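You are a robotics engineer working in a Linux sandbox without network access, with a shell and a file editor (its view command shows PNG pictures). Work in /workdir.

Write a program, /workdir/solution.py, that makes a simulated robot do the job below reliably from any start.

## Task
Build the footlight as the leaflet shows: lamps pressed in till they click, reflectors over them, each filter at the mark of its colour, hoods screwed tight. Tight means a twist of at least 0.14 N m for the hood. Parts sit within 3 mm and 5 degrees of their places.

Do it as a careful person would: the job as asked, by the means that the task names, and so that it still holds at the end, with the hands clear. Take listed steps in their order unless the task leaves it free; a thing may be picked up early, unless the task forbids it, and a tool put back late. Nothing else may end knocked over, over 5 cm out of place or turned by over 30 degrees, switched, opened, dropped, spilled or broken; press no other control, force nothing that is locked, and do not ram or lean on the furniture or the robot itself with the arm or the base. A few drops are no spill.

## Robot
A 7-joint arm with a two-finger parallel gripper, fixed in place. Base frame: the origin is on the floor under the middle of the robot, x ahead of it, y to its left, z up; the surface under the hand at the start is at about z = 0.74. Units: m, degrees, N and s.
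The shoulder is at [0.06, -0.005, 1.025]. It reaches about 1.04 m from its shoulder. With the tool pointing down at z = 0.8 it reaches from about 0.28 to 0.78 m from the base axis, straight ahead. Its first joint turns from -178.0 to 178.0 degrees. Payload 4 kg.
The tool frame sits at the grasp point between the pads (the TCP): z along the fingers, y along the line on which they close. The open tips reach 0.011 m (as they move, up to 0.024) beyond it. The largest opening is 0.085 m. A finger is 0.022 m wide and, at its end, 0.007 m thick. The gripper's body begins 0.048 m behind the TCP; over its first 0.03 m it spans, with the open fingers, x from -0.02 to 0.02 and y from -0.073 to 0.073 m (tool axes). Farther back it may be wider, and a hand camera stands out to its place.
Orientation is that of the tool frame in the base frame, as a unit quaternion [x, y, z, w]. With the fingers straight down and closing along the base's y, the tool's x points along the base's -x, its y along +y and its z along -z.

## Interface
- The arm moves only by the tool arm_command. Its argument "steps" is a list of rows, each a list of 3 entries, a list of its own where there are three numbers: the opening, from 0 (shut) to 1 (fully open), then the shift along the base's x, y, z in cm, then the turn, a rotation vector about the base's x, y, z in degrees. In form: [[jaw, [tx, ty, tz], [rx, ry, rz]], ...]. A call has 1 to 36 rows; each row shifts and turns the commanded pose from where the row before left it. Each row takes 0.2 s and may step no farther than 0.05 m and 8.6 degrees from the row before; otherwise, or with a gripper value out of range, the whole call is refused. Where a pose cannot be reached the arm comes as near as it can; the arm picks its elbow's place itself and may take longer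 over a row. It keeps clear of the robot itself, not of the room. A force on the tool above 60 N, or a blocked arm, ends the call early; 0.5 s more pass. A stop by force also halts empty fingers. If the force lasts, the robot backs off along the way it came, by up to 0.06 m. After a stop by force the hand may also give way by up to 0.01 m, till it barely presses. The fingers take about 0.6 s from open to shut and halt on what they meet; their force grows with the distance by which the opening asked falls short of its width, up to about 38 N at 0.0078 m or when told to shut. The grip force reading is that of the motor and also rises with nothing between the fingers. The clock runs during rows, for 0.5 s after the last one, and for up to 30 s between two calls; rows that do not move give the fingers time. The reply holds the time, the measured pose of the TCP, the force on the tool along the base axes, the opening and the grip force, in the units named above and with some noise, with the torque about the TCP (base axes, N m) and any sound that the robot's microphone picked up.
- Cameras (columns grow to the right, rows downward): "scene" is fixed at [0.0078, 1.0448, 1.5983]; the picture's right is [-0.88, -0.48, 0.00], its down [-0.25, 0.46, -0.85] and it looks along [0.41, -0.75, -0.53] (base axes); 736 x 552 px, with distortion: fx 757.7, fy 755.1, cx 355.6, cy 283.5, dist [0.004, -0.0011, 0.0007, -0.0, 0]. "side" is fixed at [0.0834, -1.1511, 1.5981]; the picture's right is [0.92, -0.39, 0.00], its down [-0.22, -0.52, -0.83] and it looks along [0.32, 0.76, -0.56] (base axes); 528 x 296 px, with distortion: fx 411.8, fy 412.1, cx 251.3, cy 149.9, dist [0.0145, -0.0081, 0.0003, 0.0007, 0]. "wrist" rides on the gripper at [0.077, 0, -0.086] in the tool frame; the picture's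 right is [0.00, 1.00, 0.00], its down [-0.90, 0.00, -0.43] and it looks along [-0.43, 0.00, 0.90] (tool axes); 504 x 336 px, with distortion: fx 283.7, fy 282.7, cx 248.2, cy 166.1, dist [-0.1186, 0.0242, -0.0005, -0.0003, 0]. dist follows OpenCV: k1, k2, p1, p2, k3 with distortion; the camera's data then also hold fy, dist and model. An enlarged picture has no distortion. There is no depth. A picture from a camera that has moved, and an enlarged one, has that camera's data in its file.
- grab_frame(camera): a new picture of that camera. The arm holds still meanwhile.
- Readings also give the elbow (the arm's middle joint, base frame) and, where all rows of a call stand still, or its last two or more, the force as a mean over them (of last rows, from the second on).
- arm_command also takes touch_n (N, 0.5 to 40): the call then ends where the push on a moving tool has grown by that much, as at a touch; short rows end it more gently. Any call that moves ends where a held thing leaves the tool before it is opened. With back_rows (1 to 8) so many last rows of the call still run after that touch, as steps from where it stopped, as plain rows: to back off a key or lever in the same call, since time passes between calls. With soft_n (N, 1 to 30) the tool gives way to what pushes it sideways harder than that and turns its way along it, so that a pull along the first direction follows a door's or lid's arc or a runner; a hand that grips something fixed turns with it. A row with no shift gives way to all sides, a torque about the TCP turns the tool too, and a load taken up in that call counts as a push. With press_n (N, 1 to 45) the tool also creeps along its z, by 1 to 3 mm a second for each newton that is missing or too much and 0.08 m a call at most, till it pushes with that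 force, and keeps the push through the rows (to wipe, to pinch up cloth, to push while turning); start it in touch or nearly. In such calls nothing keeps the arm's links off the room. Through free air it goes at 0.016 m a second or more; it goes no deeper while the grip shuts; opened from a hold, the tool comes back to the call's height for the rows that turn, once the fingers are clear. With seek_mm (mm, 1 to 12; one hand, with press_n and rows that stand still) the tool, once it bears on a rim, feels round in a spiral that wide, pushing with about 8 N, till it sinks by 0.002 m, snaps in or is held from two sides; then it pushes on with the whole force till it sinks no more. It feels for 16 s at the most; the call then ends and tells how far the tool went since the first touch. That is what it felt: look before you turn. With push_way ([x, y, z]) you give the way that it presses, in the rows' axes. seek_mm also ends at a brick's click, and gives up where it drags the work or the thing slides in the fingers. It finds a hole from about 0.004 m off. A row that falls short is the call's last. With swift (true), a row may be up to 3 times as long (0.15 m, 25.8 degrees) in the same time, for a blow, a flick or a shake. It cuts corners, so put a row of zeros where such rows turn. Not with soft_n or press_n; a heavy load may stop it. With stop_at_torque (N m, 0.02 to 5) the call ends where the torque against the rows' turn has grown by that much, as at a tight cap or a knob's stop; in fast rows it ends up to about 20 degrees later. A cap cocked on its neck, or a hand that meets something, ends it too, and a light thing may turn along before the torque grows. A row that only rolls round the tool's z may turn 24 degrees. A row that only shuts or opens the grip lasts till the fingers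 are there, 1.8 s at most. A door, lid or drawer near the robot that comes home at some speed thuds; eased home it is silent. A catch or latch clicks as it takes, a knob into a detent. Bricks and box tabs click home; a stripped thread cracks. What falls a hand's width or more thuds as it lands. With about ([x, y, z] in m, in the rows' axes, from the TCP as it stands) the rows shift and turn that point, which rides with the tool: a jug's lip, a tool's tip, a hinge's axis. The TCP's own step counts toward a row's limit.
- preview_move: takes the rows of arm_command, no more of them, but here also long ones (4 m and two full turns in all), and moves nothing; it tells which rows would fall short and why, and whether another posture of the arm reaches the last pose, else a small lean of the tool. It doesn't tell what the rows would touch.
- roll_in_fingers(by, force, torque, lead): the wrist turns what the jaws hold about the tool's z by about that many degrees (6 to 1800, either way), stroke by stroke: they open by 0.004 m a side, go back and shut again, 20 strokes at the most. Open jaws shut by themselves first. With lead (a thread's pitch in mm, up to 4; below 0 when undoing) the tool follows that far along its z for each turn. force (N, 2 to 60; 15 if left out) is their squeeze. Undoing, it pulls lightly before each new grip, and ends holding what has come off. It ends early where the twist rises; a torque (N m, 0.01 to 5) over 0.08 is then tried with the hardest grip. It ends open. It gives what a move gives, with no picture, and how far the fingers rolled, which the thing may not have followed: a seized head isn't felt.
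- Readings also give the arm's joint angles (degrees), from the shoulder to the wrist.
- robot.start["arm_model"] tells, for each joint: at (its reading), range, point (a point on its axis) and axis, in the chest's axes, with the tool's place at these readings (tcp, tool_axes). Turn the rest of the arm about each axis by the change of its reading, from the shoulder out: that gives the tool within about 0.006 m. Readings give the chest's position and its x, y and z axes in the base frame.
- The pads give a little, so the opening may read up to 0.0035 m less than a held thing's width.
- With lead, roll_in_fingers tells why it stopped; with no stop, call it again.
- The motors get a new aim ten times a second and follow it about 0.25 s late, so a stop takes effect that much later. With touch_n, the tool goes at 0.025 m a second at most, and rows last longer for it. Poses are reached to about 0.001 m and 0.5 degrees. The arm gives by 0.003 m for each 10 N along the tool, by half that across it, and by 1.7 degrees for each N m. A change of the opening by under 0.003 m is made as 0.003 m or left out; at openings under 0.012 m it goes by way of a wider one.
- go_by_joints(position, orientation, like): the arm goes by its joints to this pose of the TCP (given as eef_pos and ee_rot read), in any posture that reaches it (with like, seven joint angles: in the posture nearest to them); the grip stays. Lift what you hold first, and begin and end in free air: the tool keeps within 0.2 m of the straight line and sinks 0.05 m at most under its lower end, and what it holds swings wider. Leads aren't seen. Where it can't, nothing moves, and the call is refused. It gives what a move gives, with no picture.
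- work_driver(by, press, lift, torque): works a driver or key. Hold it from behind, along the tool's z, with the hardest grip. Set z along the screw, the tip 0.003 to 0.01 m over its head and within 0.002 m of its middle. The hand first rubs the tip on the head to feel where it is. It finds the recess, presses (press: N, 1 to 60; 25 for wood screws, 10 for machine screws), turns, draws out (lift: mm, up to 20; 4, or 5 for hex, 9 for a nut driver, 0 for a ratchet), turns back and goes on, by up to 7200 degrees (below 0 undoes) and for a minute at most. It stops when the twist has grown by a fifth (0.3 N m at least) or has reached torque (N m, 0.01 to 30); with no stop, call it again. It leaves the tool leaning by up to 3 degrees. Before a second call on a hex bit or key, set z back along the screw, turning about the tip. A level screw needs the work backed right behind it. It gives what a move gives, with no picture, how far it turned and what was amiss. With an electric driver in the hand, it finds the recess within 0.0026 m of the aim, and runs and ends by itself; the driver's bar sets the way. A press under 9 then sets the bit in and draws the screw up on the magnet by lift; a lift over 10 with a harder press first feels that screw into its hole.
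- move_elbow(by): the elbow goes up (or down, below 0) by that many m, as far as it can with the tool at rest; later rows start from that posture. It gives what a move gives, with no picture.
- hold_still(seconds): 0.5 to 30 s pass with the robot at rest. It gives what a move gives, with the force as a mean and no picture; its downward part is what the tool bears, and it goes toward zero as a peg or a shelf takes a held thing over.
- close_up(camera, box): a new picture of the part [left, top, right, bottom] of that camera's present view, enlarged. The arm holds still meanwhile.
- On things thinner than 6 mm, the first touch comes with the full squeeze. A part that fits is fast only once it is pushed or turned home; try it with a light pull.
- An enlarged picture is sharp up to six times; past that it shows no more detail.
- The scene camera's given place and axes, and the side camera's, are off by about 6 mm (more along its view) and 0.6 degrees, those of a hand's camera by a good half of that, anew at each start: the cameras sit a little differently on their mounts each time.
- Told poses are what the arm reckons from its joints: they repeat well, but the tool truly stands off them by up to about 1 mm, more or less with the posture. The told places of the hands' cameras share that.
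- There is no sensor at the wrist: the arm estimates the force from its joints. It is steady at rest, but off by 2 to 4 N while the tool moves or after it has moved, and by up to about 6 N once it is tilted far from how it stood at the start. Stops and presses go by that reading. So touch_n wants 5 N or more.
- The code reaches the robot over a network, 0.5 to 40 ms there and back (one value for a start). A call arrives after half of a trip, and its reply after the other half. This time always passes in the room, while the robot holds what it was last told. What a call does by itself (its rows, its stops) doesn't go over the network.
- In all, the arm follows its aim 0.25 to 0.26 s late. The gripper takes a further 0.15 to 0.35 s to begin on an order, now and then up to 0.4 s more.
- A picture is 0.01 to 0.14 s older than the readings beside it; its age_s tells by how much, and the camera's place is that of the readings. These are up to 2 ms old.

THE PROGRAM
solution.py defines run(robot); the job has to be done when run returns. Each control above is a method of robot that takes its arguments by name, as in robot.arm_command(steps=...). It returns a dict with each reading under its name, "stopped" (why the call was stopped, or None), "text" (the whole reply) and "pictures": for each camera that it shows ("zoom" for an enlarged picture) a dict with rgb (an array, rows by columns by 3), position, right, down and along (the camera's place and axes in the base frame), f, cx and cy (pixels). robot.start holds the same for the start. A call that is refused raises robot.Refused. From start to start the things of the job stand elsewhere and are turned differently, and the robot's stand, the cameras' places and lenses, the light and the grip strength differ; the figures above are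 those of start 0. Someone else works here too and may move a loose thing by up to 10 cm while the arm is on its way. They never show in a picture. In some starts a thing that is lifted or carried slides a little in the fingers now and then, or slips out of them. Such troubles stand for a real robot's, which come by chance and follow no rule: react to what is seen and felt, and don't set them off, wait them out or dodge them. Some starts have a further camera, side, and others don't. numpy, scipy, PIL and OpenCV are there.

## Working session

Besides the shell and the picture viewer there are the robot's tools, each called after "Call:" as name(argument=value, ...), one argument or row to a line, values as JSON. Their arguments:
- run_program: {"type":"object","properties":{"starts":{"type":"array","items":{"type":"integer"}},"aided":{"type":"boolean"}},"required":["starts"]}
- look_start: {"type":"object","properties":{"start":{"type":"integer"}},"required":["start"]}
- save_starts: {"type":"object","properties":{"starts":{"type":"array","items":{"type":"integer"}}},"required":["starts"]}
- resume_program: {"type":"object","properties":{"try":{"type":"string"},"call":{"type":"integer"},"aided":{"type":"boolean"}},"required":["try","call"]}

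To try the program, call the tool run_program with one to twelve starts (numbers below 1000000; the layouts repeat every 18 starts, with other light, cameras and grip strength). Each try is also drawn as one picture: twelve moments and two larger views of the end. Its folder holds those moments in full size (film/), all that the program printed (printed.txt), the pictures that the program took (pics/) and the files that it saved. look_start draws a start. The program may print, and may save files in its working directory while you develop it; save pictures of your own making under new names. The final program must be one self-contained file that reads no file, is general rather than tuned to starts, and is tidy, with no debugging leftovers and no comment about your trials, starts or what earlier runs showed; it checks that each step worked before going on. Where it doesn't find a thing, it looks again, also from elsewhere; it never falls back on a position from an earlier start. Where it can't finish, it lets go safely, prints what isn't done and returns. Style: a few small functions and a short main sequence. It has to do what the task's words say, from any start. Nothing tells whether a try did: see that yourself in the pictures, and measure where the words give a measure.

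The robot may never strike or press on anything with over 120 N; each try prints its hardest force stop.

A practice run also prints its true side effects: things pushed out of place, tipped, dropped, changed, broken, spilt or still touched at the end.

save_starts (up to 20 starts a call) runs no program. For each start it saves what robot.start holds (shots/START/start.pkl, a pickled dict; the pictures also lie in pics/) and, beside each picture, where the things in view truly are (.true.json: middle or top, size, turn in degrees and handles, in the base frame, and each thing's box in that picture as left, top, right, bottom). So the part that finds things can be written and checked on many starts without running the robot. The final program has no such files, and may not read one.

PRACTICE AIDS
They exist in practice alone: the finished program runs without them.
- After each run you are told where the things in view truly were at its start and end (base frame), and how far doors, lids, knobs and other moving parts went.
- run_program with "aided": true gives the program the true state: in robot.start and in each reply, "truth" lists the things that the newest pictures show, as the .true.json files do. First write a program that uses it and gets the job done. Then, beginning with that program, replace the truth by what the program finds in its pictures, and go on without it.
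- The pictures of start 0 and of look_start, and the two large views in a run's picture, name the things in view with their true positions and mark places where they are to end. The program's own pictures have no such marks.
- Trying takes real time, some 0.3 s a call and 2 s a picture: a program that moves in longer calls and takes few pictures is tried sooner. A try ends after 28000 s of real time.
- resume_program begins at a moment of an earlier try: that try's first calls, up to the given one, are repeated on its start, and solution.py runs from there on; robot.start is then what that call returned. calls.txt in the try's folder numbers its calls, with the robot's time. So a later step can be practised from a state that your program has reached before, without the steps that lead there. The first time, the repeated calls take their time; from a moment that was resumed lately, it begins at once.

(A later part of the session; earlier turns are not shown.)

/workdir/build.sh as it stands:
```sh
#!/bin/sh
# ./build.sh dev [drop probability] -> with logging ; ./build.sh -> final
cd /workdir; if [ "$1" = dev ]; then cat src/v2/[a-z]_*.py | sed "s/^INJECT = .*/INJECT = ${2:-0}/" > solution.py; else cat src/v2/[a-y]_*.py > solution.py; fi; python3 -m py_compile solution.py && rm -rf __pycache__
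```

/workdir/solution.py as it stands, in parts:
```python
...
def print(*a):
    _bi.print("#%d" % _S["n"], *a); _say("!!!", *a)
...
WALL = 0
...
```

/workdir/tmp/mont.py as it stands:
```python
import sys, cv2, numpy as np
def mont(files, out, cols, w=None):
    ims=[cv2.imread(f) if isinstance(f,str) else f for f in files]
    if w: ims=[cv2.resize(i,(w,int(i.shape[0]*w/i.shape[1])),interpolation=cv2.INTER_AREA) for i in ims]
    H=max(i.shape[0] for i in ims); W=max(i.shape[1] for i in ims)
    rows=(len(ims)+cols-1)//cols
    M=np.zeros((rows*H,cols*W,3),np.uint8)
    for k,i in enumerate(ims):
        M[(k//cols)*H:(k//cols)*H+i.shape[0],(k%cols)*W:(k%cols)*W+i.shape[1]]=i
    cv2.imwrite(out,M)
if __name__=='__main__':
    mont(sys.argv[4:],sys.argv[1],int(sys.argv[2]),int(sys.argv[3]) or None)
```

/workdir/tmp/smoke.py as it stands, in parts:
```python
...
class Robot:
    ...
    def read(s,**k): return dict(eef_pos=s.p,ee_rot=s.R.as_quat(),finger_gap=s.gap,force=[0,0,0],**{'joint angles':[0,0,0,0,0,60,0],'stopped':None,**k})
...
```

```bash
cd /workdir && ./build.sh && rm -rf src/v2_final2 && cp -r src/v2 src/v2_final2 && wc -l solution.py && awk 'length>120{print FILENAME": "FNR}' solution.py && python3 - <<'E'
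import ast,re,collections
s=open('solution.py').read(); t=ast.parse(s); words=collections.Counter(re.findall(r'\w+',s))
for n in ast.walk(t):
    if isinstance(n,(ast.FunctionDef,ast.ClassDef)) and words[n.name]<2: print('unused',n.name)
    if isinstance(n,ast.Name) and isinstance(n.ctx,ast.Store) and words[n.id]<2: print('unused',n.id)
E
```

```text
1289 solution.py
unused run
```

Call:
run_program(
  starts=[74,75,76,77,78,79],
)

```text
start 74: the program ran to its end; ended at 956 s after 483 calls; force stops 0; side effects: none; picture: runs/036_start74/film.png
truly, at the start (base frame, m): footlight housing middle [0.495, -0.167, 0.768], turned -59.0 degrees; reflector middle [0.565, 0.284, 0.76], turned 56.0 degrees; red filter middle [0.73, -0.124, 0.75], turned -148.0 degrees; reflector middle [0.671, 0.11, 0.76], turned -89.0 degrees; green filter middle [0.691, -0.288, 0.75], turned -85.0 degrees; reflector middle [0.707, 0.243, 0.76], turned -1.0 degrees; blue filter middle [0.743, 0.04, 0.75], turned 15.0 degrees; reflector middle [0.878, 0.102, 0.76], turned -23.0 degrees; yellow filter middle [0.73, -0.212, 0.75], turned -56.0 degrees; lamp middle [0.393, 0.095, 0.748], turned -9.0 degrees; hood middle [0.497, -0.406, 0.77], turned 76.0 degrees; lamp middle [0.528, 0.082, 0.748], turned -120.0 degrees; hood middle [0.491, -0.499, 0.77], turned 91.0 degrees; lamp middle [0.593, 0.111, 0.763], turned -92.0 degrees; hood middle [0.677, -0.408, 0.77], turned 28.0 degrees; lamp middle [0.592, 0.066, 0.763], turned -92.0 degrees
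truly, at the end (base frame, m): footlight housing middle [0.495, -0.167, 0.768], turned -59.0 degrees; reflector middle [0.562, -0.277, 0.807], turned 2.0 degrees; red filter middle [0.429, -0.056, 0.831], turned 140.0 degrees; reflector middle [0.518, -0.204, 0.807], turned -120.0 degrees; green filter middle [0.473, -0.13, 0.831], turned -108.0 degrees; reflector middle [0.473, -0.13, 0.807], turned -80.0 degrees; blue filter middle [0.518, -0.204, 0.831], turned -10.0 degrees; reflector middle [0.429, -0.056, 0.807], turned -113.0 degrees; yellow filter middle [0.562, -0.277, 0.831], turned -66.0 degrees; hood middle [0.562, -0.277, 0.81], turned 91.0 degrees; hood middle [0.517, -0.204, 0.81], turned 115.0 degrees; hood middle [0.473, -0.13, 0.81], turned 15.0 degrees; hood middle [0.429, -0.056, 0.81], turned -158.0 degrees; lamp rack middle [0.593, 0.134, 0.748], turned -92.0 degrees

start 75: the program ran to its end; ended at 960 s after 493 calls; force stops 0; side effects: none; picture: runs/036_start75/film.png
truly, at the start (base frame, m): footlight housing middle [0.51, -0.12, 0.768], turned -87.0 degrees; reflector middle [0.673, 0.254, 0.76], turned -88.0 degrees; red filter middle [0.69, -0.078, 0.75], turned -160.0 degrees; reflector middle [0.631, 0.145, 0.76], turned 57.0 degrees; green filter middle [0.681, -0.259, 0.75], turned -156.0 degrees; reflector middle [0.778, 0.26, 0.76], turned 176.0 degrees; blue filter middle [0.654, -0.004, 0.75], turned 122.0 degrees; reflector middle [0.707, 0.115, 0.76], turned 73.0 degrees; yellow filter middle [0.641, -0.168, 0.75], turned 110.0 degrees; lamp middle [0.601, 0.234, 0.748], turned 137.0 degrees; hood middle [0.472, -0.382, 0.77], turned 136.0 degrees; lamp middle [0.531, 0.276, 0.763],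 turned -90.0 degrees; hood middle [0.53, -0.496, 0.77], turned 52.0 degrees; lamp middle [0.442, 0.216, 0.748], turned -129.0 degrees; hood middle [0.618, -0.402, 0.77], turned -65.0 degrees; lamp middle [0.433, 0.11, 0.748], turned -67.0 degrees
truly, at the end (base frame, m): footlight housing middle [0.51, -0.12, 0.768], turned -87.0 degrees; reflector middle [0.508, -0.077, 0.807], turned -116.0 degrees; red filter middle [0.503, 0.008, 0.831], turned -152.0 degrees; reflector middle [0.519, -0.25, 0.807], turned 19.0 degrees; green filter middle [0.509, -0.077, 0.831], turned -144.0 degrees; reflector middle [0.502, 0.008, 0.807], turned 99.0 degrees; blue filter middle [0.514, -0.164, 0.831], turned 104.0 degrees; reflector middle [0.514, -0.164, 0.807], turned 29.0 degrees; yellow filter middle [0.519, -0.25, 0.831], turned 98.0 degrees; lamp middle [0.503, 0.008, 0.804], turned -29.0 degrees; hood middle [0.518, -0.249, 0.81], turned 152.0 degrees; lamp middle [0.508, -0.077, 0.804], turned -125.0 degrees; hood middle [0.513, -0.163, 0.81], turned 63.0 degrees; lamp middle [0.513, -0.163, 0.804], turned 18.0 degrees; hood middle [0.508, -0.077, 0.81], turned -70.0 degrees; lamp middle [0.518, -0.249, 0.804], turned -23.0 degrees

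start 76: the program ran to its end; ended at 1050 s after 554 calls; force stops 0; side effects: none; picture: runs/036_start76/film.png
truly, at the start (base frame, m): footlight housing middle [0.439, -0.279, 0.768], turned -2.0 degrees; reflector middle [0.6, 0.084, 0.76], turned 41.0 degrees; red filter middle [0.69, -0.26, 0.75], turned 134.0 degrees; reflector middle [0.589, -0.023, 0.76], turned -109.0 degrees; green filter middle [0.706, -0.501, 0.75], turned 173.0 degrees; reflector middle [0.735, 0.103, 0.76], turned -104.0 degrees; blue filter middle [0.699, -0.144, 0.75], turned -122.0 degrees; reflector middle [0.744, 0.002, 0.76], turned 14.0 degrees; yellow filter middle [0.669, -0.343, 0.75], turned -119.0 degrees; lamp middle [0.333, 0.026, 0.748], turned 33.0 degrees; hood middle [0.434, -0.399, 0.77], turned -173.0 degrees; lamp middle [0.438, -0.01, 0.748], turned -169.0 degrees; hood middle [0.478, -0.626, 0.77], turned 117.0 degrees; lamp middle [0.511, -0.004, 0.763], turned -91.0 degrees; hood middle [0.552, -0.517, 0.77], turned 64.0 degrees; lamp middle [0.437, -0.088, 0.748], turned 155.0 degrees
truly, at the end (base frame, m): footlight housing middle [0.439, -0.279, 0.768], turned -2.0 degrees; reflector middle [0.482, -0.281, 0.807], turned 3.0 degrees; red filter middle [0.31, -0.274, 0.831], turned -156.0 degrees; reflector middle [0.567, -0.284, 0.807], turned -133.0 degrees; green filter middle [0.396, -0.278, 0.831], turned -127.0 degrees; reflector middle [0.396, -0.278, 0.807], turned -116.0 degrees; blue filter middle [0.481, -0.28, 0.831], turned -140.0 degrees; reflector middle [0.31, -0.274, 0.807], turned 62.0 degrees; yellow filter middle [0.567, -0.283, 0.831], turned -118.0 degrees; lamp middle [0.568, -0.283, 0.804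], turned 36.0 degrees; hood middle [0.568, -0.283, 0.81], turned -156.0 degrees; lamp middle [0.482, -0.281, 0.804], turned -28.0 degrees; hood middle [0.396, -0.278, 0.81], turned 165.0 degrees; hood middle [0.482, -0.281, 0.81], turned 78.0 degrees; lamp middle [0.396, -0.278, 0.804], turned 116.0 degrees; hood middle [0.31, -0.275, 0.81], turned -99.0 degrees
Mishap: the lamp is not where it was

start 77: the program ran to its end; ended at 979 s after 510 calls; force stops 0; side effects: none; picture: runs/036_start77/film.png
truly, at the start (base frame, m): footlight housing middle [0.42, -0.206, 0.768], turned -12.0 degrees; reflector middle [0.606, 0.166, 0.76], turned 30.0 degrees; red filter middle [0.698, -0.162, 0.75], turned -111.0 degrees; reflector middle [0.577, -0.037, 0.76], turned 112.0 degrees; green filter middle [0.701, -0.344, 0.75], turned -87.0 degrees; reflector middle [0.76, 0.218, 0.76], turned -145.0 degrees; blue filter middle [0.688, -0.084, 0.75], turned 151.0 degrees; reflector middle [0.669, 0.08, 0.76], turned 149.0 degrees; yellow filter middle [0.667, -0.269, 0.75], turned 116.0 degrees; lamp middle [0.567, 0.259, 0.748], turned 143.0 degrees; hood middle [0.496, -0.494, 0.77], turned -137.0 degrees; lamp middle [0.396, 0.16, 0.748], turned -142.0 degrees; hood middle [0.425, -0.597, 0.77], turned 72.0 degrees; lamp middle [0.609, 0.095, 0.748], turned 104.0 degrees; hood middle [0.547, -0.376, 0.77], turned -18.0 degrees; lamp middle [0.492, 0.005, 0.748], turned 162.0 degrees
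truly, at the end (base frame, m): footlight housing middle [0.42, -0.206, 0.768], turned -12.0 degrees; reflector middle [0.463, -0.215, 0.807], turned -10.0 degrees; red filter middle [0.293, -0.18, 0.831], turned -113.0 degrees; reflector middle [0.546, -0.233, 0.807], turned 92.0 degrees; green filter middle [0.378, -0.198, 0.831], turned -14.0 degrees; reflector middle [0.293, -0.18, 0.807], turned -58.0 degrees; blue filter middle [0.462, -0.215, 0.831], turned 134.0 degrees; reflector middle [0.378, -0.198, 0.807], turned 114.0 degrees; yellow filter middle [0.546, -0.233, 0.831], turned 115.0 degrees; hood middle [0.462, -0.215, 0.81], turned -117.0 degrees; hood middle [0.378, -0.198, 0.81], turned 175.0 degrees; hood middle [0.546, -0.232, 0.81], turned -5.0 degrees; hood middle [0.293, -0.18, 0.81], turned 62.0 degrees; lamp rack middle [0.523, 0.127, 0.748], turned -90.0 degrees

start 78: the program ran to its end; ended at 1007 s after 511 calls; force stops 0; side effects: none; picture: runs/036_start78/film.png
truly, at the start (base frame, m): footlight housing middle [0.558, -0.202, 0.768], turned -96.0 degrees; reflector middle [0.707, 0.214, 0.76], turned -95.0 degrees; red filter middle [0.681, -0.179, 0.75], turned -91.0 degrees; reflector middle [0.648, 0.075, 0.76], turned -122.0 degrees; green filter middle [0.75, -0.351, 0.75], turned -146.0 degrees; reflector middle [0.79, 0.091, 0.76], turned 14.0 degrees; blue filter middle [0.73, -0.11, 0.75], turned 31.0 degrees; reflector middle [0.708, -0.003, 0.76], turned -21.0 degrees; yellow filter middle [0.716, -0.273, 0.75], turned -67.0 degrees; lamp middle [0.614, 0.226, 0.748], turned -29.0 degrees; hood middle [0.417, -0.387, 0.77], turned 138.0 degrees; lamp middle [0.465, 0.161, 0.748],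 turned -119.0 degrees; hood middle [0.569, -0.469, 0.77], turned -170.0 degrees; lamp middle [0.447, 0.006, 0.748], turned 119.0 degrees; hood middle [0.693, -0.483, 0.77], turned 67.0 degrees; lamp middle [0.516, 0.04, 0.748], turned 121.0 degrees
truly, at the end (base frame, m): footlight housing middle [0.558, -0.201, 0.768], turned -96.0 degrees; reflector middle [0.562, -0.158, 0.807], turned -127.0 degrees; red filter middle [0.572, -0.073, 0.831], turned -84.0 degrees; reflector middle [0.545, -0.33, 0.807], turned -160.0 degrees; green filter middle [0.562, -0.158, 0.831], turned -122.0 degrees; reflector middle [0.572, -0.073, 0.807], turned 0.0 degrees; blue filter middle [0.553, -0.243, 0.831], turned 16.0 degrees; reflector middle [0.554, -0.244, 0.807], turned -44.0 degrees; yellow filter middle [0.544, -0.33, 0.831], turned -77.0 degrees; hood middle [0.545, -0.33, 0.81], turned 135.0 degrees; hood middle [0.553, -0.244, 0.81], turned -168.0 degrees; hood middle [0.562, -0.159, 0.81], turned 57.0 degrees; hood middle [0.571, -0.073, 0.81], turned 38.0 degrees; lamp rack middle [0.573, 0.127, 0.748], turned -90.0 degrees; footlight leaflet middle [0.907, -0.176, 0.873], turned -90.0 degrees
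Mishap: the lamp is not where it was

start 79: the program ran to its end; ended at 969 s after 487 calls; force stops 0; side effects: none; picture: runs/036_start79/film.png
truly, at the start (base frame, m): footlight housing middle [0.518, -0.078, 0.768], turned -97.0 degrees; reflector middle [0.647, 0.306, 0.76], turned 28.0 degrees; red filter middle [0.643, -0.056, 0.75], turned -113.0 degrees; reflector middle [0.645, 0.143, 0.76], turned 173.0 degrees; green filter middle [0.65, -0.209, 0.75], turned 3.0 degrees; reflector middle [0.731, 0.3, 0.76], turned -115.0 degrees; blue filter middle [0.718, -0.011, 0.75], turned 138.0 degrees; reflector middle [0.741, 0.208, 0.76], turned 117.0 degrees; yellow filter middle [0.718, -0.086, 0.75], turned 162.0 degrees; lamp middle [0.545, 0.259, 0.748], turned -93.0 degrees; hood middle [0.501, -0.351, 0.77], turned 116.0 degrees; lamp middle [0.607, 0.22, 0.748], turned -142.0 degrees; hood middle [0.344, -0.361, 0.77], turned 110.0 degrees; lamp middle [0.398, 0.147, 0.763], turned -85.0 degrees; hood middle [0.677, -0.329, 0.77], turned -59.0 degrees; lamp middle [0.506, 0.19, 0.748], turned 135.0 degrees
truly, at the end (base frame, m): footlight housing middle [0.518, -0.078, 0.768], turned -97.0 degrees; reflector middle [0.513, -0.121, 0.807], turned -11.0 degrees; red filter middle [0.533, 0.05, 0.831], turned -102.0 degrees; reflector middle [0.502, -0.206, 0.807], turned 139.0 degrees; green filter middle [0.524, -0.035, 0.831], turned 17.0 degrees; reflector middle [0.534, 0.05, 0.807], turned -131.0 degrees; blue filter middle [0.513, -0.121, 0.831], turned 126.0 degrees; reflector middle [0.523, -0.035, 0.807], turned 99.0 degrees; yellow filter middle [0.503, -0.207, 0.831], turned 146.0 degrees; lamp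 middle [0.523, -0.036, 0.804], turned 84.0 degrees; hood middle [0.513, -0.121, 0.81], turned 92.0 degrees; hood middle [0.503, -0.206, 0.81], turned 119.0 degrees; hood middle [0.523, -0.036, 0.81], turned -80.0 degrees; lamp middle [0.513, -0.121, 0.804], turned -58.0 degrees; hood middle [0.534, 0.05, 0.81], turned 74.0 degrees; lamp rack middle [0.396, 0.169, 0.748], turned -85.0 degrees
Mishap: the lamp is not where it was
```

Call:
run_program(
  starts=[80,81,82,83,84,85],
)

```text
start 80: the program ran to its end; ended at 985 s after 490 calls; force stops 0; side effects: none; picture: runs/037_start80/film.png
truly, at the start (base frame, m): footlight housing middle [0.504, -0.21, 0.768], turned 71.0 degrees; reflector middle [0.59, 0.121, 0.76], turned 47.0 degrees; red filter middle [0.659, -0.157, 0.75], turned -3.0 degrees; reflector middle [0.625, 0.029, 0.76], turned 25.0 degrees; green filter middle [0.726, -0.315, 0.75], turned -85.0 degrees; reflector middle [0.646, 0.206, 0.76], turned 84.0 degrees; blue filter middle [0.689, -0.057, 0.75], turned 91.0 degrees; reflector middle [0.72, 0.115, 0.76], turned 114.0 degrees; yellow filter middle [0.661, -0.275, 0.75], turned -97.0 degrees; lamp middle [0.471, 0.262, 0.748], turned -23.0 degrees; hood middle [0.364, -0.493, 0.77], turned -78.0 degrees; lamp middle [0.515, 0.13, 0.763], turned -93.0 degrees; hood middle [0.478, -0.495, 0.77], turned -124.0 degrees; lamp middle [0.304, 0.028, 0.748], turned 51.0 degrees; hood middle [0.613, -0.468, 0.77], turned -58.0 degrees; lamp middle [0.349, 0.03, 0.748], turned -64.0 degrees
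truly, at the end (base frame, m): footlight housing middle [0.504, -0.21, 0.768], turned 71.0 degrees; reflector middle [0.546, -0.088, 0.807], turned 26.0 degrees; red filter middle [0.463, -0.333, 0.831], turned -25.0 degrees; reflector middle [0.518, -0.169, 0.807], turned 3.0 degrees; green filter middle [0.49, -0.251, 0.831], turned -60.0 degrees; reflector middle [0.49, -0.251, 0.807], turned 39.0 degrees; blue filter middle [0.519, -0.169, 0.831], turned 106.0 degrees; reflector middle [0.463, -0.332, 0.807], turned 69.0 degrees; yellow filter middle [0.546, -0.088, 0.831], turned -84.0 degrees; lamp middle [0.49, -0.251, 0.804], turned -87.0 degrees; hood middle [0.546, -0.088, 0.81], turned -4.0 degrees; lamp middle [0.463, -0.332, 0.804], turned -142.0 degrees; hood middle [0.518, -0.169, 0.81], turned -139.0 degrees; lamp middle [0.546, -0.088, 0.804], turned -171.0 degrees; hood middle [0.49, -0.251, 0.81], turned -92.0 degrees; lamp middle [0.518, -0.169, 0.804], turned -78.0 degrees
Mishap: the lamp is not where it was

start 81: the program ran to its end; ended at 982 s after 506 calls; force stops 0; side effects: none; picture: runs/037_start81/film.png
truly, at the start (base frame, m): footlight housing middle [0.543, -0.213, 0.768], turned -92.0 degrees; reflector middle [0.664, 0.287, 0.76], turned 118.0 degrees; red filter middle [0.694, -0.115, 0.75], turned -87.0 degrees; reflector middle [0.654, 0.101, 0.76], turned -149.0 degrees; green filter middle [0.659, -0.306, 0.75], turned -111.0 degrees; reflector middle [0.758, 0.191, 0.76], turned -17.0 degrees; blue filter middle [0.658, -0.019, 0.75], turned 108.0 degrees; reflector middle [0.794, 0.098, 0.76], turned 35.0 degrees; yellow filter middle [0.696, -0.195, 0.75], turned -139.0 degrees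; lamp middle [0.649, 0.046, 0.748], turned 177.0 degrees; hood middle [0.391, -0.391, 0.77], turned -99.0 degrees; lamp middle [0.469, 0.043, 0.748], turned -44.0 degrees; hood middle [0.403, -0.502, 0.77], turned 150.0 degrees; lamp middle [0.58, 0.06, 0.748], turned 148.0 degrees; hood middle [0.697, -0.458, 0.77], turned -76.0 degrees; lamp middle [0.444, -0.034, 0.748], turned 6.0 degrees
truly, at the end (base frame, m): footlight housing middle [0.543, -0.213, 0.768], turned -92.0 degrees; reflector middle [0.543, -0.256, 0.807], turned 76.0 degrees; red filter middle [0.547, -0.084, 0.831], turned -87.0 degrees; reflector middle [0.54, -0.341, 0.807], turned 169.0 degrees; green filter middle [0.545, -0.17, 0.831], turned -103.0 degrees; reflector middle [0.545, -0.17, 0.807], turned -48.0 degrees; blue filter middle [0.542, -0.255, 0.831], turned 85.0 degrees; reflector middle [0.547, -0.084, 0.807], turned 35.0 degrees; yellow filter middle [0.54, -0.341, 0.831], turned -156.0 degrees; lamp middle [0.547, -0.084, 0.804], turned -75.0 degrees; hood middle [0.54, -0.342, 0.81], turned -86.0 degrees; lamp middle [0.542, -0.256, 0.804], turned -94.0 degrees; hood middle [0.542, -0.256, 0.81], turned 160.0 degrees; lamp middle [0.545, -0.17, 0.804], turned 42.0 degrees; hood middle [0.547, -0.084, 0.81], turned -97.0 degrees; lamp middle [0.54, -0.342, 0.804], turned -130.0 degrees

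start 82: the program ran to its end; ended at 985 s after 515 calls; force stops 0; side effects: none; picture: runs/037_start82/film.png
truly, at the start (base frame, m): footlight housing middle [0.438, -0.242, 0.768], turned 176.0 degrees; reflector middle [0.676, 0.142, 0.76], turned 36.0 degrees; red filter middle [0.596, -0.096, 0.75], turned -106.0 degrees; reflector middle [0.65, 0.049, 0.76], turned -63.0 degrees; green filter middle [0.707, -0.333, 0.75], turned -106.0 degrees; reflector middle [0.689, 0.242, 0.76], turned -103.0 degrees; blue filter middle [0.64, -0.024, 0.75], turned -100.0 degrees; reflector middle [0.814, 0.071, 0.76], turned 58.0 degrees; yellow filter middle [0.693, -0.223, 0.75], turned -133.0 degrees; lamp middle [0.598, 0.145, 0.748], turned 105.0 degrees; hood middle [0.433, -0.431, 0.77], turned -19.0 degrees; lamp middle [0.423, 0.124, 0.763], turned -88.0 degrees; hood middle [0.595, -0.527, 0.77], turned 36.0 degrees; lamp middle [0.49, 0.102, 0.748], turned -69.0 degrees; hood middle [0.599, -0.43, 0.77], turned -69.0 degrees; lamp middle [0.554, -0.019, 0.748], turned -23.0 degrees
truly, at the end (base frame, m): footlight housing middle [0.438, -0.242, 0.768], turned 176.0 degrees; reflector middle [0.395, -0.238, 0.807], turned -9.0 degrees; red filter middle [0.566, -0.249, 0.831], turned -122.0 degrees; reflector middle [0.309, -0.233, 0.807], turned -97.0 degrees; green filter middle [0.48, -0.245, 0.831], turned -109.0 degrees; reflector middle [0.481, -0.244, 0.807], turned -150.0 degrees; blue filter middle [0.396, -0.238, 0.831], turned -128.0 degrees; reflector middle [0.566, -0.249, 0.807], turned 13.0 degrees; yellow filter middle [0.309, -0.233, 0.831], turned -63.0 degrees; lamp middle [0.566, -0.25, 0.804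], turned 51.0 degrees; hood middle [0.309, -0.234, 0.81], turned -10.0 degrees; lamp middle [0.309, -0.234, 0.804], turned -142.0 degrees; hood middle [0.481, -0.245, 0.81], turned 52.0 degrees; lamp middle [0.395, -0.239, 0.804], turned -32.0 degrees; hood middle [0.395, -0.239, 0.81], turned -20.0 degrees; lamp middle [0.481, -0.245, 0.804], turned 9.0 degrees
Mishap: stopped in row 17: the held thing left the tool; the commanded pose is now the measured one

start 83: the program ran to its end; ended at 952 s after 494 calls; force stops 0; side effects: none; picture: runs/037_start83/film.png
truly, at the start (base frame, m): footlight housing middle [0.531, -0.29, 0.768], turned -90.0 degrees; reflector middle [0.63, 0.174, 0.76], turned 138.0 degrees; red filter middle [0.637, -0.231, 0.75], turned -85.0 degrees; reflector middle [0.611, -0.017, 0.76], turned -130.0 degrees; green filter middle [0.712, -0.456, 0.75], turned -34.0 degrees; reflector middle [0.76, 0.035, 0.76], turned 62.0 degrees; blue filter middle [0.645, -0.122, 0.75], turned -69.0 degrees; reflector middle [0.73, -0.079, 0.76], turned 99.0 degrees; yellow filter middle [0.67, -0.362, 0.75], turned -28.0 degrees; lamp middle [0.6, 0.096, 0.748], turned 167.0 degrees; hood middle [0.461, -0.539, 0.77], turned 7.0 degrees; lamp middle [0.37, -0.043, 0.748], turned -86.0 degrees; hood middle [0.402, -0.649, 0.77], turned 98.0 degrees; lamp middle [0.584, -0.075, 0.748], turned 59.0 degrees; hood middle [0.577, -0.562, 0.77], turned 170.0 degrees; lamp middle [0.37, -0.186, 0.748], turned 163.0 degrees
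truly, at the end (base frame, m): footlight housing middle [0.53, -0.29, 0.768], turned -90.0 degrees; reflector middle [0.53, -0.333, 0.807], turned 91.0 degrees; red filter middle [0.529, -0.162, 0.831], turned -79.0 degrees; reflector middle [0.531, -0.419, 0.807], turned -168.0 degrees; green filter middle [0.529, -0.247, 0.831], turned -28.0 degrees; reflector middle [0.529, -0.161, 0.807], turned 44.0 degrees; blue filter middle [0.53, -0.333, 0.831], turned -92.0 degrees; reflector middle [0.529, -0.247, 0.807], turned 78.0 degrees; yellow filter middle [0.53, -0.419, 0.831], turned -38.0 degrees; lamp middle [0.529, -0.161, 0.804], turned -77.0 degrees; hood middle [0.531, -0.419, 0.81], turned 18.0 degrees; lamp middle [0.531, -0.419, 0.804], turned 52.0 degrees; hood middle [0.53, -0.333, 0.81], turned 125.0 degrees; hood middle [0.53, -0.247, 0.81], turned 163.0 degrees; lamp middle [0.53, -0.333, 0.804], turned 48.0 degrees; hood middle [0.529, -0.161, 0.81], turned 158.0 degrees

start 84: the program ran to its end; ended at 1016 s after 516 calls; force stops 0; side effects: none; picture: runs/037_start84/film.png
truly, at the start (base frame, m): footlight housing middle [0.496, -0.223, 0.768], turned 150.0 degrees; reflector middle [0.782, 0.046, 0.76], turned -71.0 degrees; red filter middle [0.718, -0.14, 0.75], turned -85.0 degrees; reflector middle [0.62, -0.044, 0.76], turned -170.0 degrees; green filter middle [0.749, -0.298, 0.75], turned -74.0 degrees; reflector middle [0.827, 0.222, 0.76], turned -57.0 degrees; blue filter middle [0.701, 0.015, 0.75], turned -118.0 degrees; reflector middle [0.687, 0.092, 0.76], turned 58.0 degrees; yellow filter middle [0.738, -0.222, 0.75], turned 118.0 degrees; lamp middle [0.499, 0.265, 0.748], turned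 122.0 degrees; hood middle [0.589, -0.487, 0.77], turned 24.0 degrees; lamp middle [0.63, 0.187, 0.748], turned -117.0 degrees; hood middle [0.448, -0.583, 0.77], turned 139.0 degrees; lamp middle [0.426, 0.1, 0.748], turned -82.0 degrees; hood middle [0.762, -0.407, 0.77], turned -116.0 degrees; lamp middle [0.436, 0.019, 0.748], turned 60.0 degrees
truly, at the end (base frame, m): footlight housing middle [0.495, -0.223, 0.768], turned 150.0 degrees; reflector middle [0.532, -0.245, 0.807], turned -99.0 degrees; red filter middle [0.607, -0.289, 0.831], turned -101.0 degrees; reflector middle [0.384, -0.157, 0.807], turned 172.0 degrees; green filter middle [0.532, -0.245, 0.831], turned -77.0 degrees; reflector middle [0.607, -0.289, 0.807], turned -99.0 degrees; blue filter middle [0.458, -0.202, 0.831], turned -144.0 degrees; reflector middle [0.458, -0.202, 0.807], turned 26.0 degrees; yellow filter middle [0.385, -0.158, 0.831], turned 23.0 degrees; lamp middle [0.533, -0.245, 0.804], turned 92.0 degrees; hood middle [0.458, -0.202, 0.81], turned 40.0 degrees; lamp middle [0.607, -0.288, 0.804], turned -71.0 degrees; hood middle [0.384, -0.158, 0.81], turned -68.0 degrees; lamp middle [0.384, -0.158, 0.804], turned -21.0 degrees; hood middle [0.533, -0.245, 0.81], turned -111.0 degrees; lamp middle [0.458, -0.202, 0.804], turned -53.0 degrees
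Mishap: the lamp is not where it was

start 85: the program ran to its end; ended at 1054 s after 586 calls; force stops 0; side effects: none; picture: runs/037_start85/film.png
truly, at the start (base frame, m): footlight housing middle [0.506, 0.129, 0.768], turned -105.0 degrees; reflector middle [0.705, 0.588, 0.76], turned -61.0 degrees; red filter middle [0.649, 0.202, 0.75], turned 172.0 degrees; reflector middle [0.665, 0.324, 0.76], turned -92.0 degrees; green filter middle [0.648, -0.042, 0.75], turned 165.0 degrees; reflector middle [0.746, 0.496, 0.76], turned -97.0 degrees; blue filter middle [0.715, 0.198, 0.75], turned -12.0 degrees; reflector middle [0.776, 0.427, 0.76], turned 82.0 degrees; yellow filter middle [0.686, 0.122, 0.75], turned -118.0 degrees; lamp middle [0.373, 0.355, 0.748], turned 12.0 degrees; hood middle [0.443, -0.165, 0.77], turned -116.0 degrees; lamp middle [0.615, 0.468, 0.748], turned -128.0 degrees; hood middle [0.554, -0.323, 0.77], turned -1.0 degrees; lamp middle [0.332, 0.305, 0.748], turned -124.0 degrees; hood middle [0.536, -0.13, 0.77], turned -119.0 degrees; lamp middle [0.523, 0.359, 0.763], turned -90.0 degrees
truly, at the end (base frame, m): footlight housing middle [0.506, 0.13, 0.768], turned -105.0 degrees; reflector middle [0.539, 0.254, 0.807], turned -122.0 degrees; red filter middle [0.539, 0.254, 0.831], turned 179.0 degrees; reflector middle [0.472, 0.006, 0.807], turned -177.0 degrees; green filter middle [0.517, 0.172, 0.831], turned -172.0 degrees; reflector middle [0.517, 0.172, 0.807], turned -173.0 degrees; blue filter middle [0.495, 0.088, 0.831], turned -7.0 degrees; reflector middle [0.494, 0.088, 0.807], turned -7.0 degrees; yellow filter middle [0.472, 0.005, 0.831], turned -128.0 degrees; lamp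 middle [0.495, 0.088, 0.804], turned 33.0 degrees; hood middle [0.472, 0.005, 0.81], turned -79.0 degrees; lamp middle [0.539, 0.254, 0.804], turned -51.0 degrees; hood middle [0.517, 0.171, 0.81], turned 63.0 degrees; lamp middle [0.472, 0.005, 0.804], turned -44.0 degrees; hood middle [0.495, 0.088, 0.81], turned -50.0 degrees; hood middle [0.539, 0.254, 0.81], turned -42.0 degrees
Mishap: the hood sits askew in the fingers
```

View /workdir/runs/036_start75/film.png

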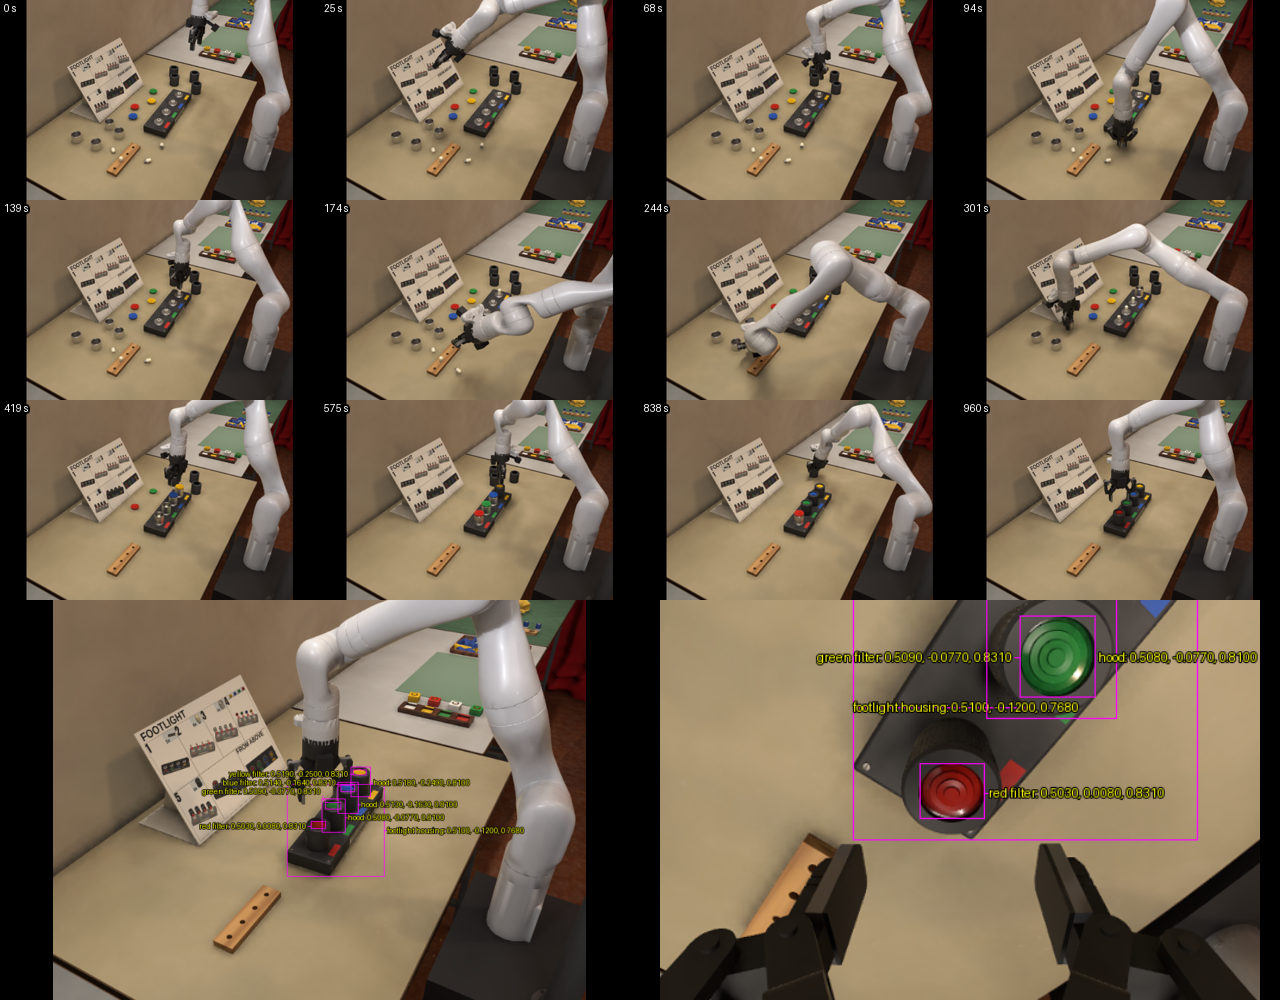

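```bash
cd /workdir && cmp solution.py runs/037_start85/solution.py && cmp solution.py runs/036_start74/solution.py && echo same; ls runs/037_start82/film | tail -5; grep -c "Not done" runs/03[67]_*/printed.txt | tr '\n' ' '; echo; for r in runs/03[67]_*; do echo -n "$(grep -c roll_in $r/calls.txt) "; done; echo; grep -n "#" solution.py | grep -v -- "-----" | cut -c1-140; grep -n "open(\|pickle\|truth\|print(" solution.py
cd tmp && python3 - <<'E'
import cv2,glob
from mont import mont
ims=[]
for r in sorted(glob.glob('/workdir/runs/03[67]_start*')):
    im=cv2.imread(r+'/film.png')[640:1000,110:540].copy(); cv2.putText(im,r[-2:],(6,30),0,1,(0,255,0),2)
    f=sorted(glob.glob(r+'/film/*.png')); 
    ims.append(im)
print(f)
mont(ims,'/workdir/tmp/o.png',4,430)
E
```

```text
same
07_309s.png
08_438s.png
09_589s.png
10_879s.png
11_985s.png
runs/036_start74/printed.txt:0 runs/036_start75/printed.txt:0 runs/036_start76/printed.txt:0 runs/036_start77/printed.txt:0 runs/036_start78/printed.txt:0 runs/036_start79/printed.txt:0 runs/037_start80/printed.txt:0 runs/037_start81/printed.txt:0 runs/037_start82/printed.txt:0 runs/037_start83/printed.txt:0 runs/037_start84/printed.txt:0 runs/037_start85/printed.txt:0 
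8 8 8 8 8 8 8 8 8 8 8 8 
28:# Every part is round: its (radius, height) in mm, from the foot upwards.
299:# Colours as multiples of the table's own colour.
692:# Heights in mm: of the finger tips over a standing part's lower end, and of the pads along a lying part.
698:# The (yaw, tilt) of views from above and of slanting ones.
769:# The leaflet's picture to which each step belongs.
771:# The height of a part's foot over the boss after each step, in mm.
773:# How far under and over that height a part may stop when it is put on, in mm.
775:# The least score of a part that is really there. On a socket it has to be told from the like rings under it.
801:    # Planning
879:    # Looking
1014:    # Handling
1200:    # Mishaps
1261:                print("Mishap:", mishap)
1277:        print("Not done:", ", ".join(left) or "everything")
['/workdir/runs/037_start85/film/00_0s.png', '/workdir/runs/037_start85/film/01_45s.png', '/workdir/runs/037_start85/film/02_71s.png', '/workdir/runs/037_start85/film/03_113s.png', '/workdir/runs/037_start85/film/04_156s.png', '/workdir/runs/037_start85/film/05_200s.png', '/workdir/runs/037_start85/film/06_278s.png', '/workdir/runs/037_start85/film/07_354s.png', '/workdir/runs/037_start85/film/08_538s.png', '/workdir/runs/037_start85/film/09_785s.png', '/workdir/runs/037_start85/film/10_904s.png', '/workdir/runs/037_start85/film/11_1054s.png']
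```

```bash
cd /workdir/tmp && python3 - <<'E'
import cv2,glob
from mont import mont
ims=[]
for r in sorted(glob.glob('/workdir/runs/03[67]_start*')):
    im=cv2.imread(sorted(glob.glob(r+'/film/*.png'))[-1]); h,w=im.shape[:2]
    y0=.42 if r.endswith('85') else .36
    im=cv2.resize(im[int(y0*h):int((y0+.45)*h),int(.27*w):int(.72*w)],(480,360),interpolation=cv2.INTER_CUBIC); cv2.putText(im,r[-2:],(6,30),0,1,(0,255,0),2); ims.append(im)
mont(ims,'/workdir/tmp/o.png',4,480)
E
```

```text
(no output)
```

View /workdir/tmp/o.png

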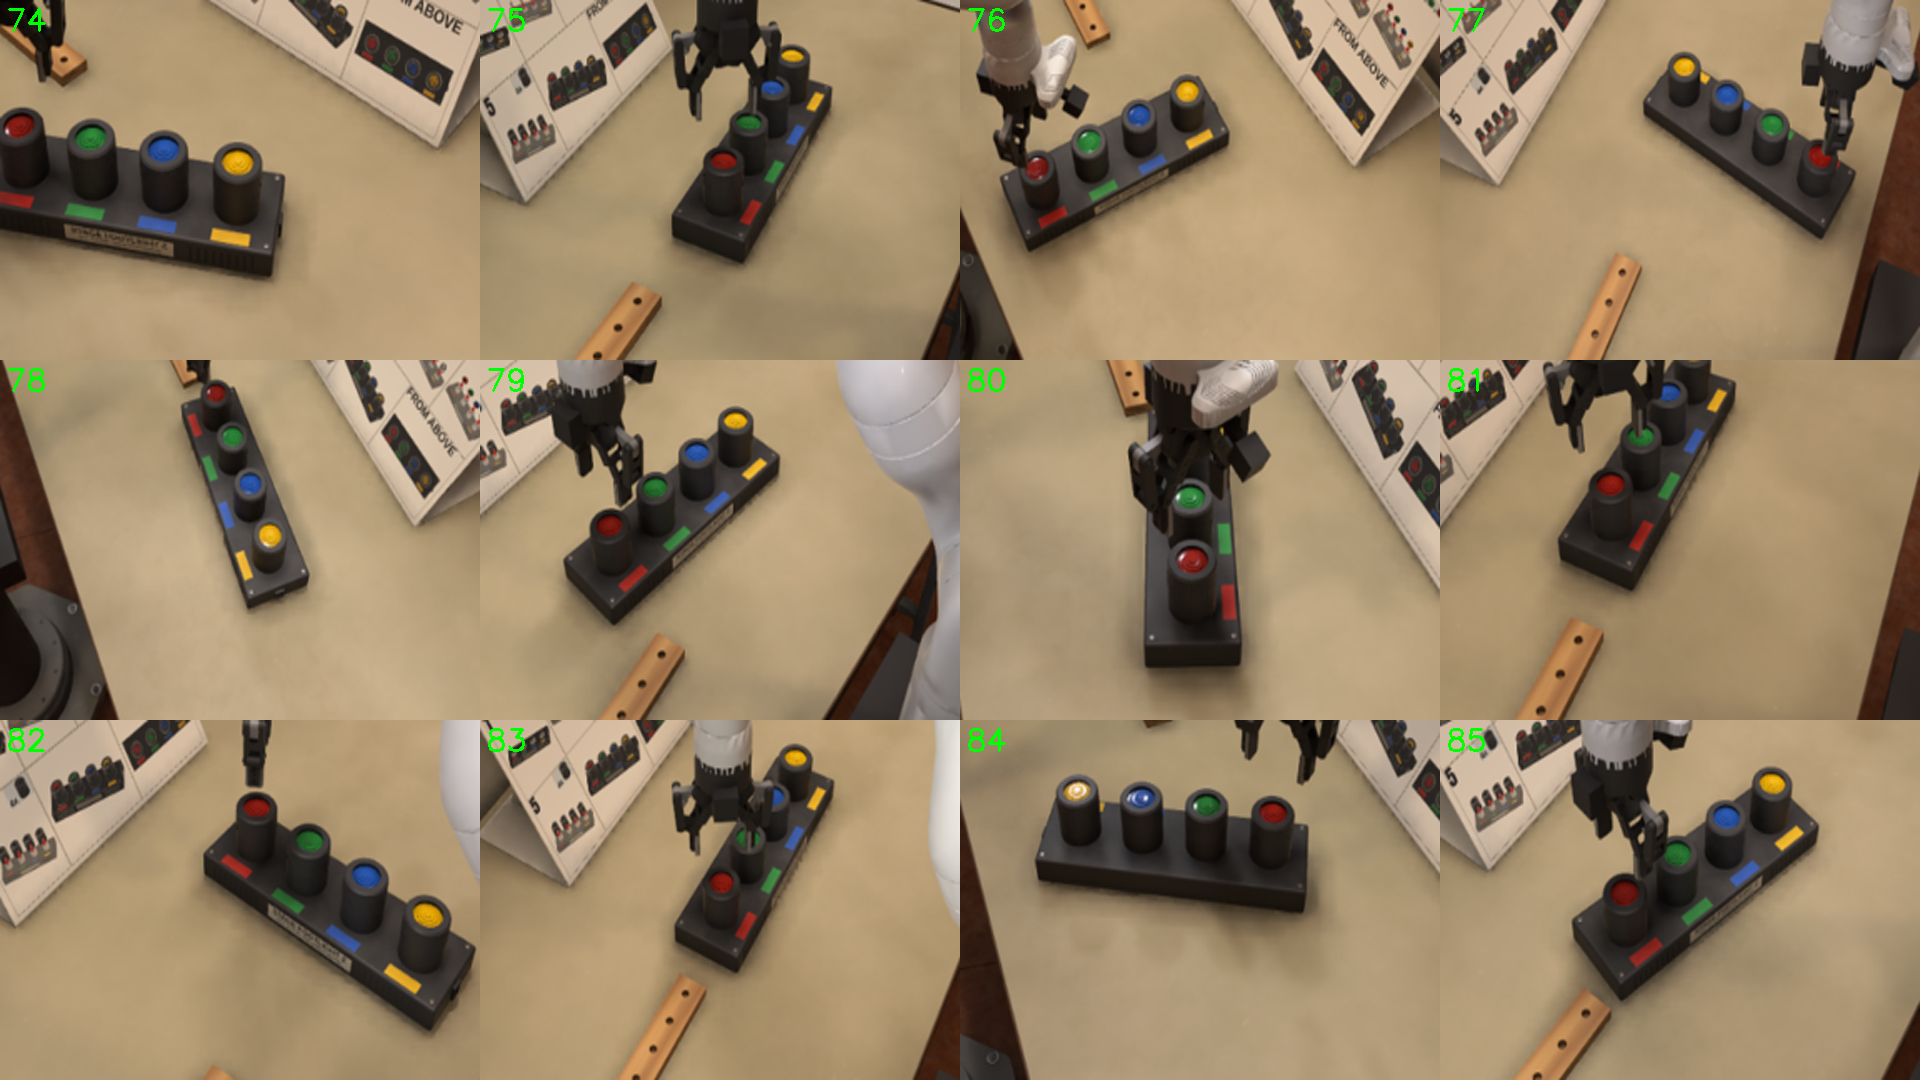

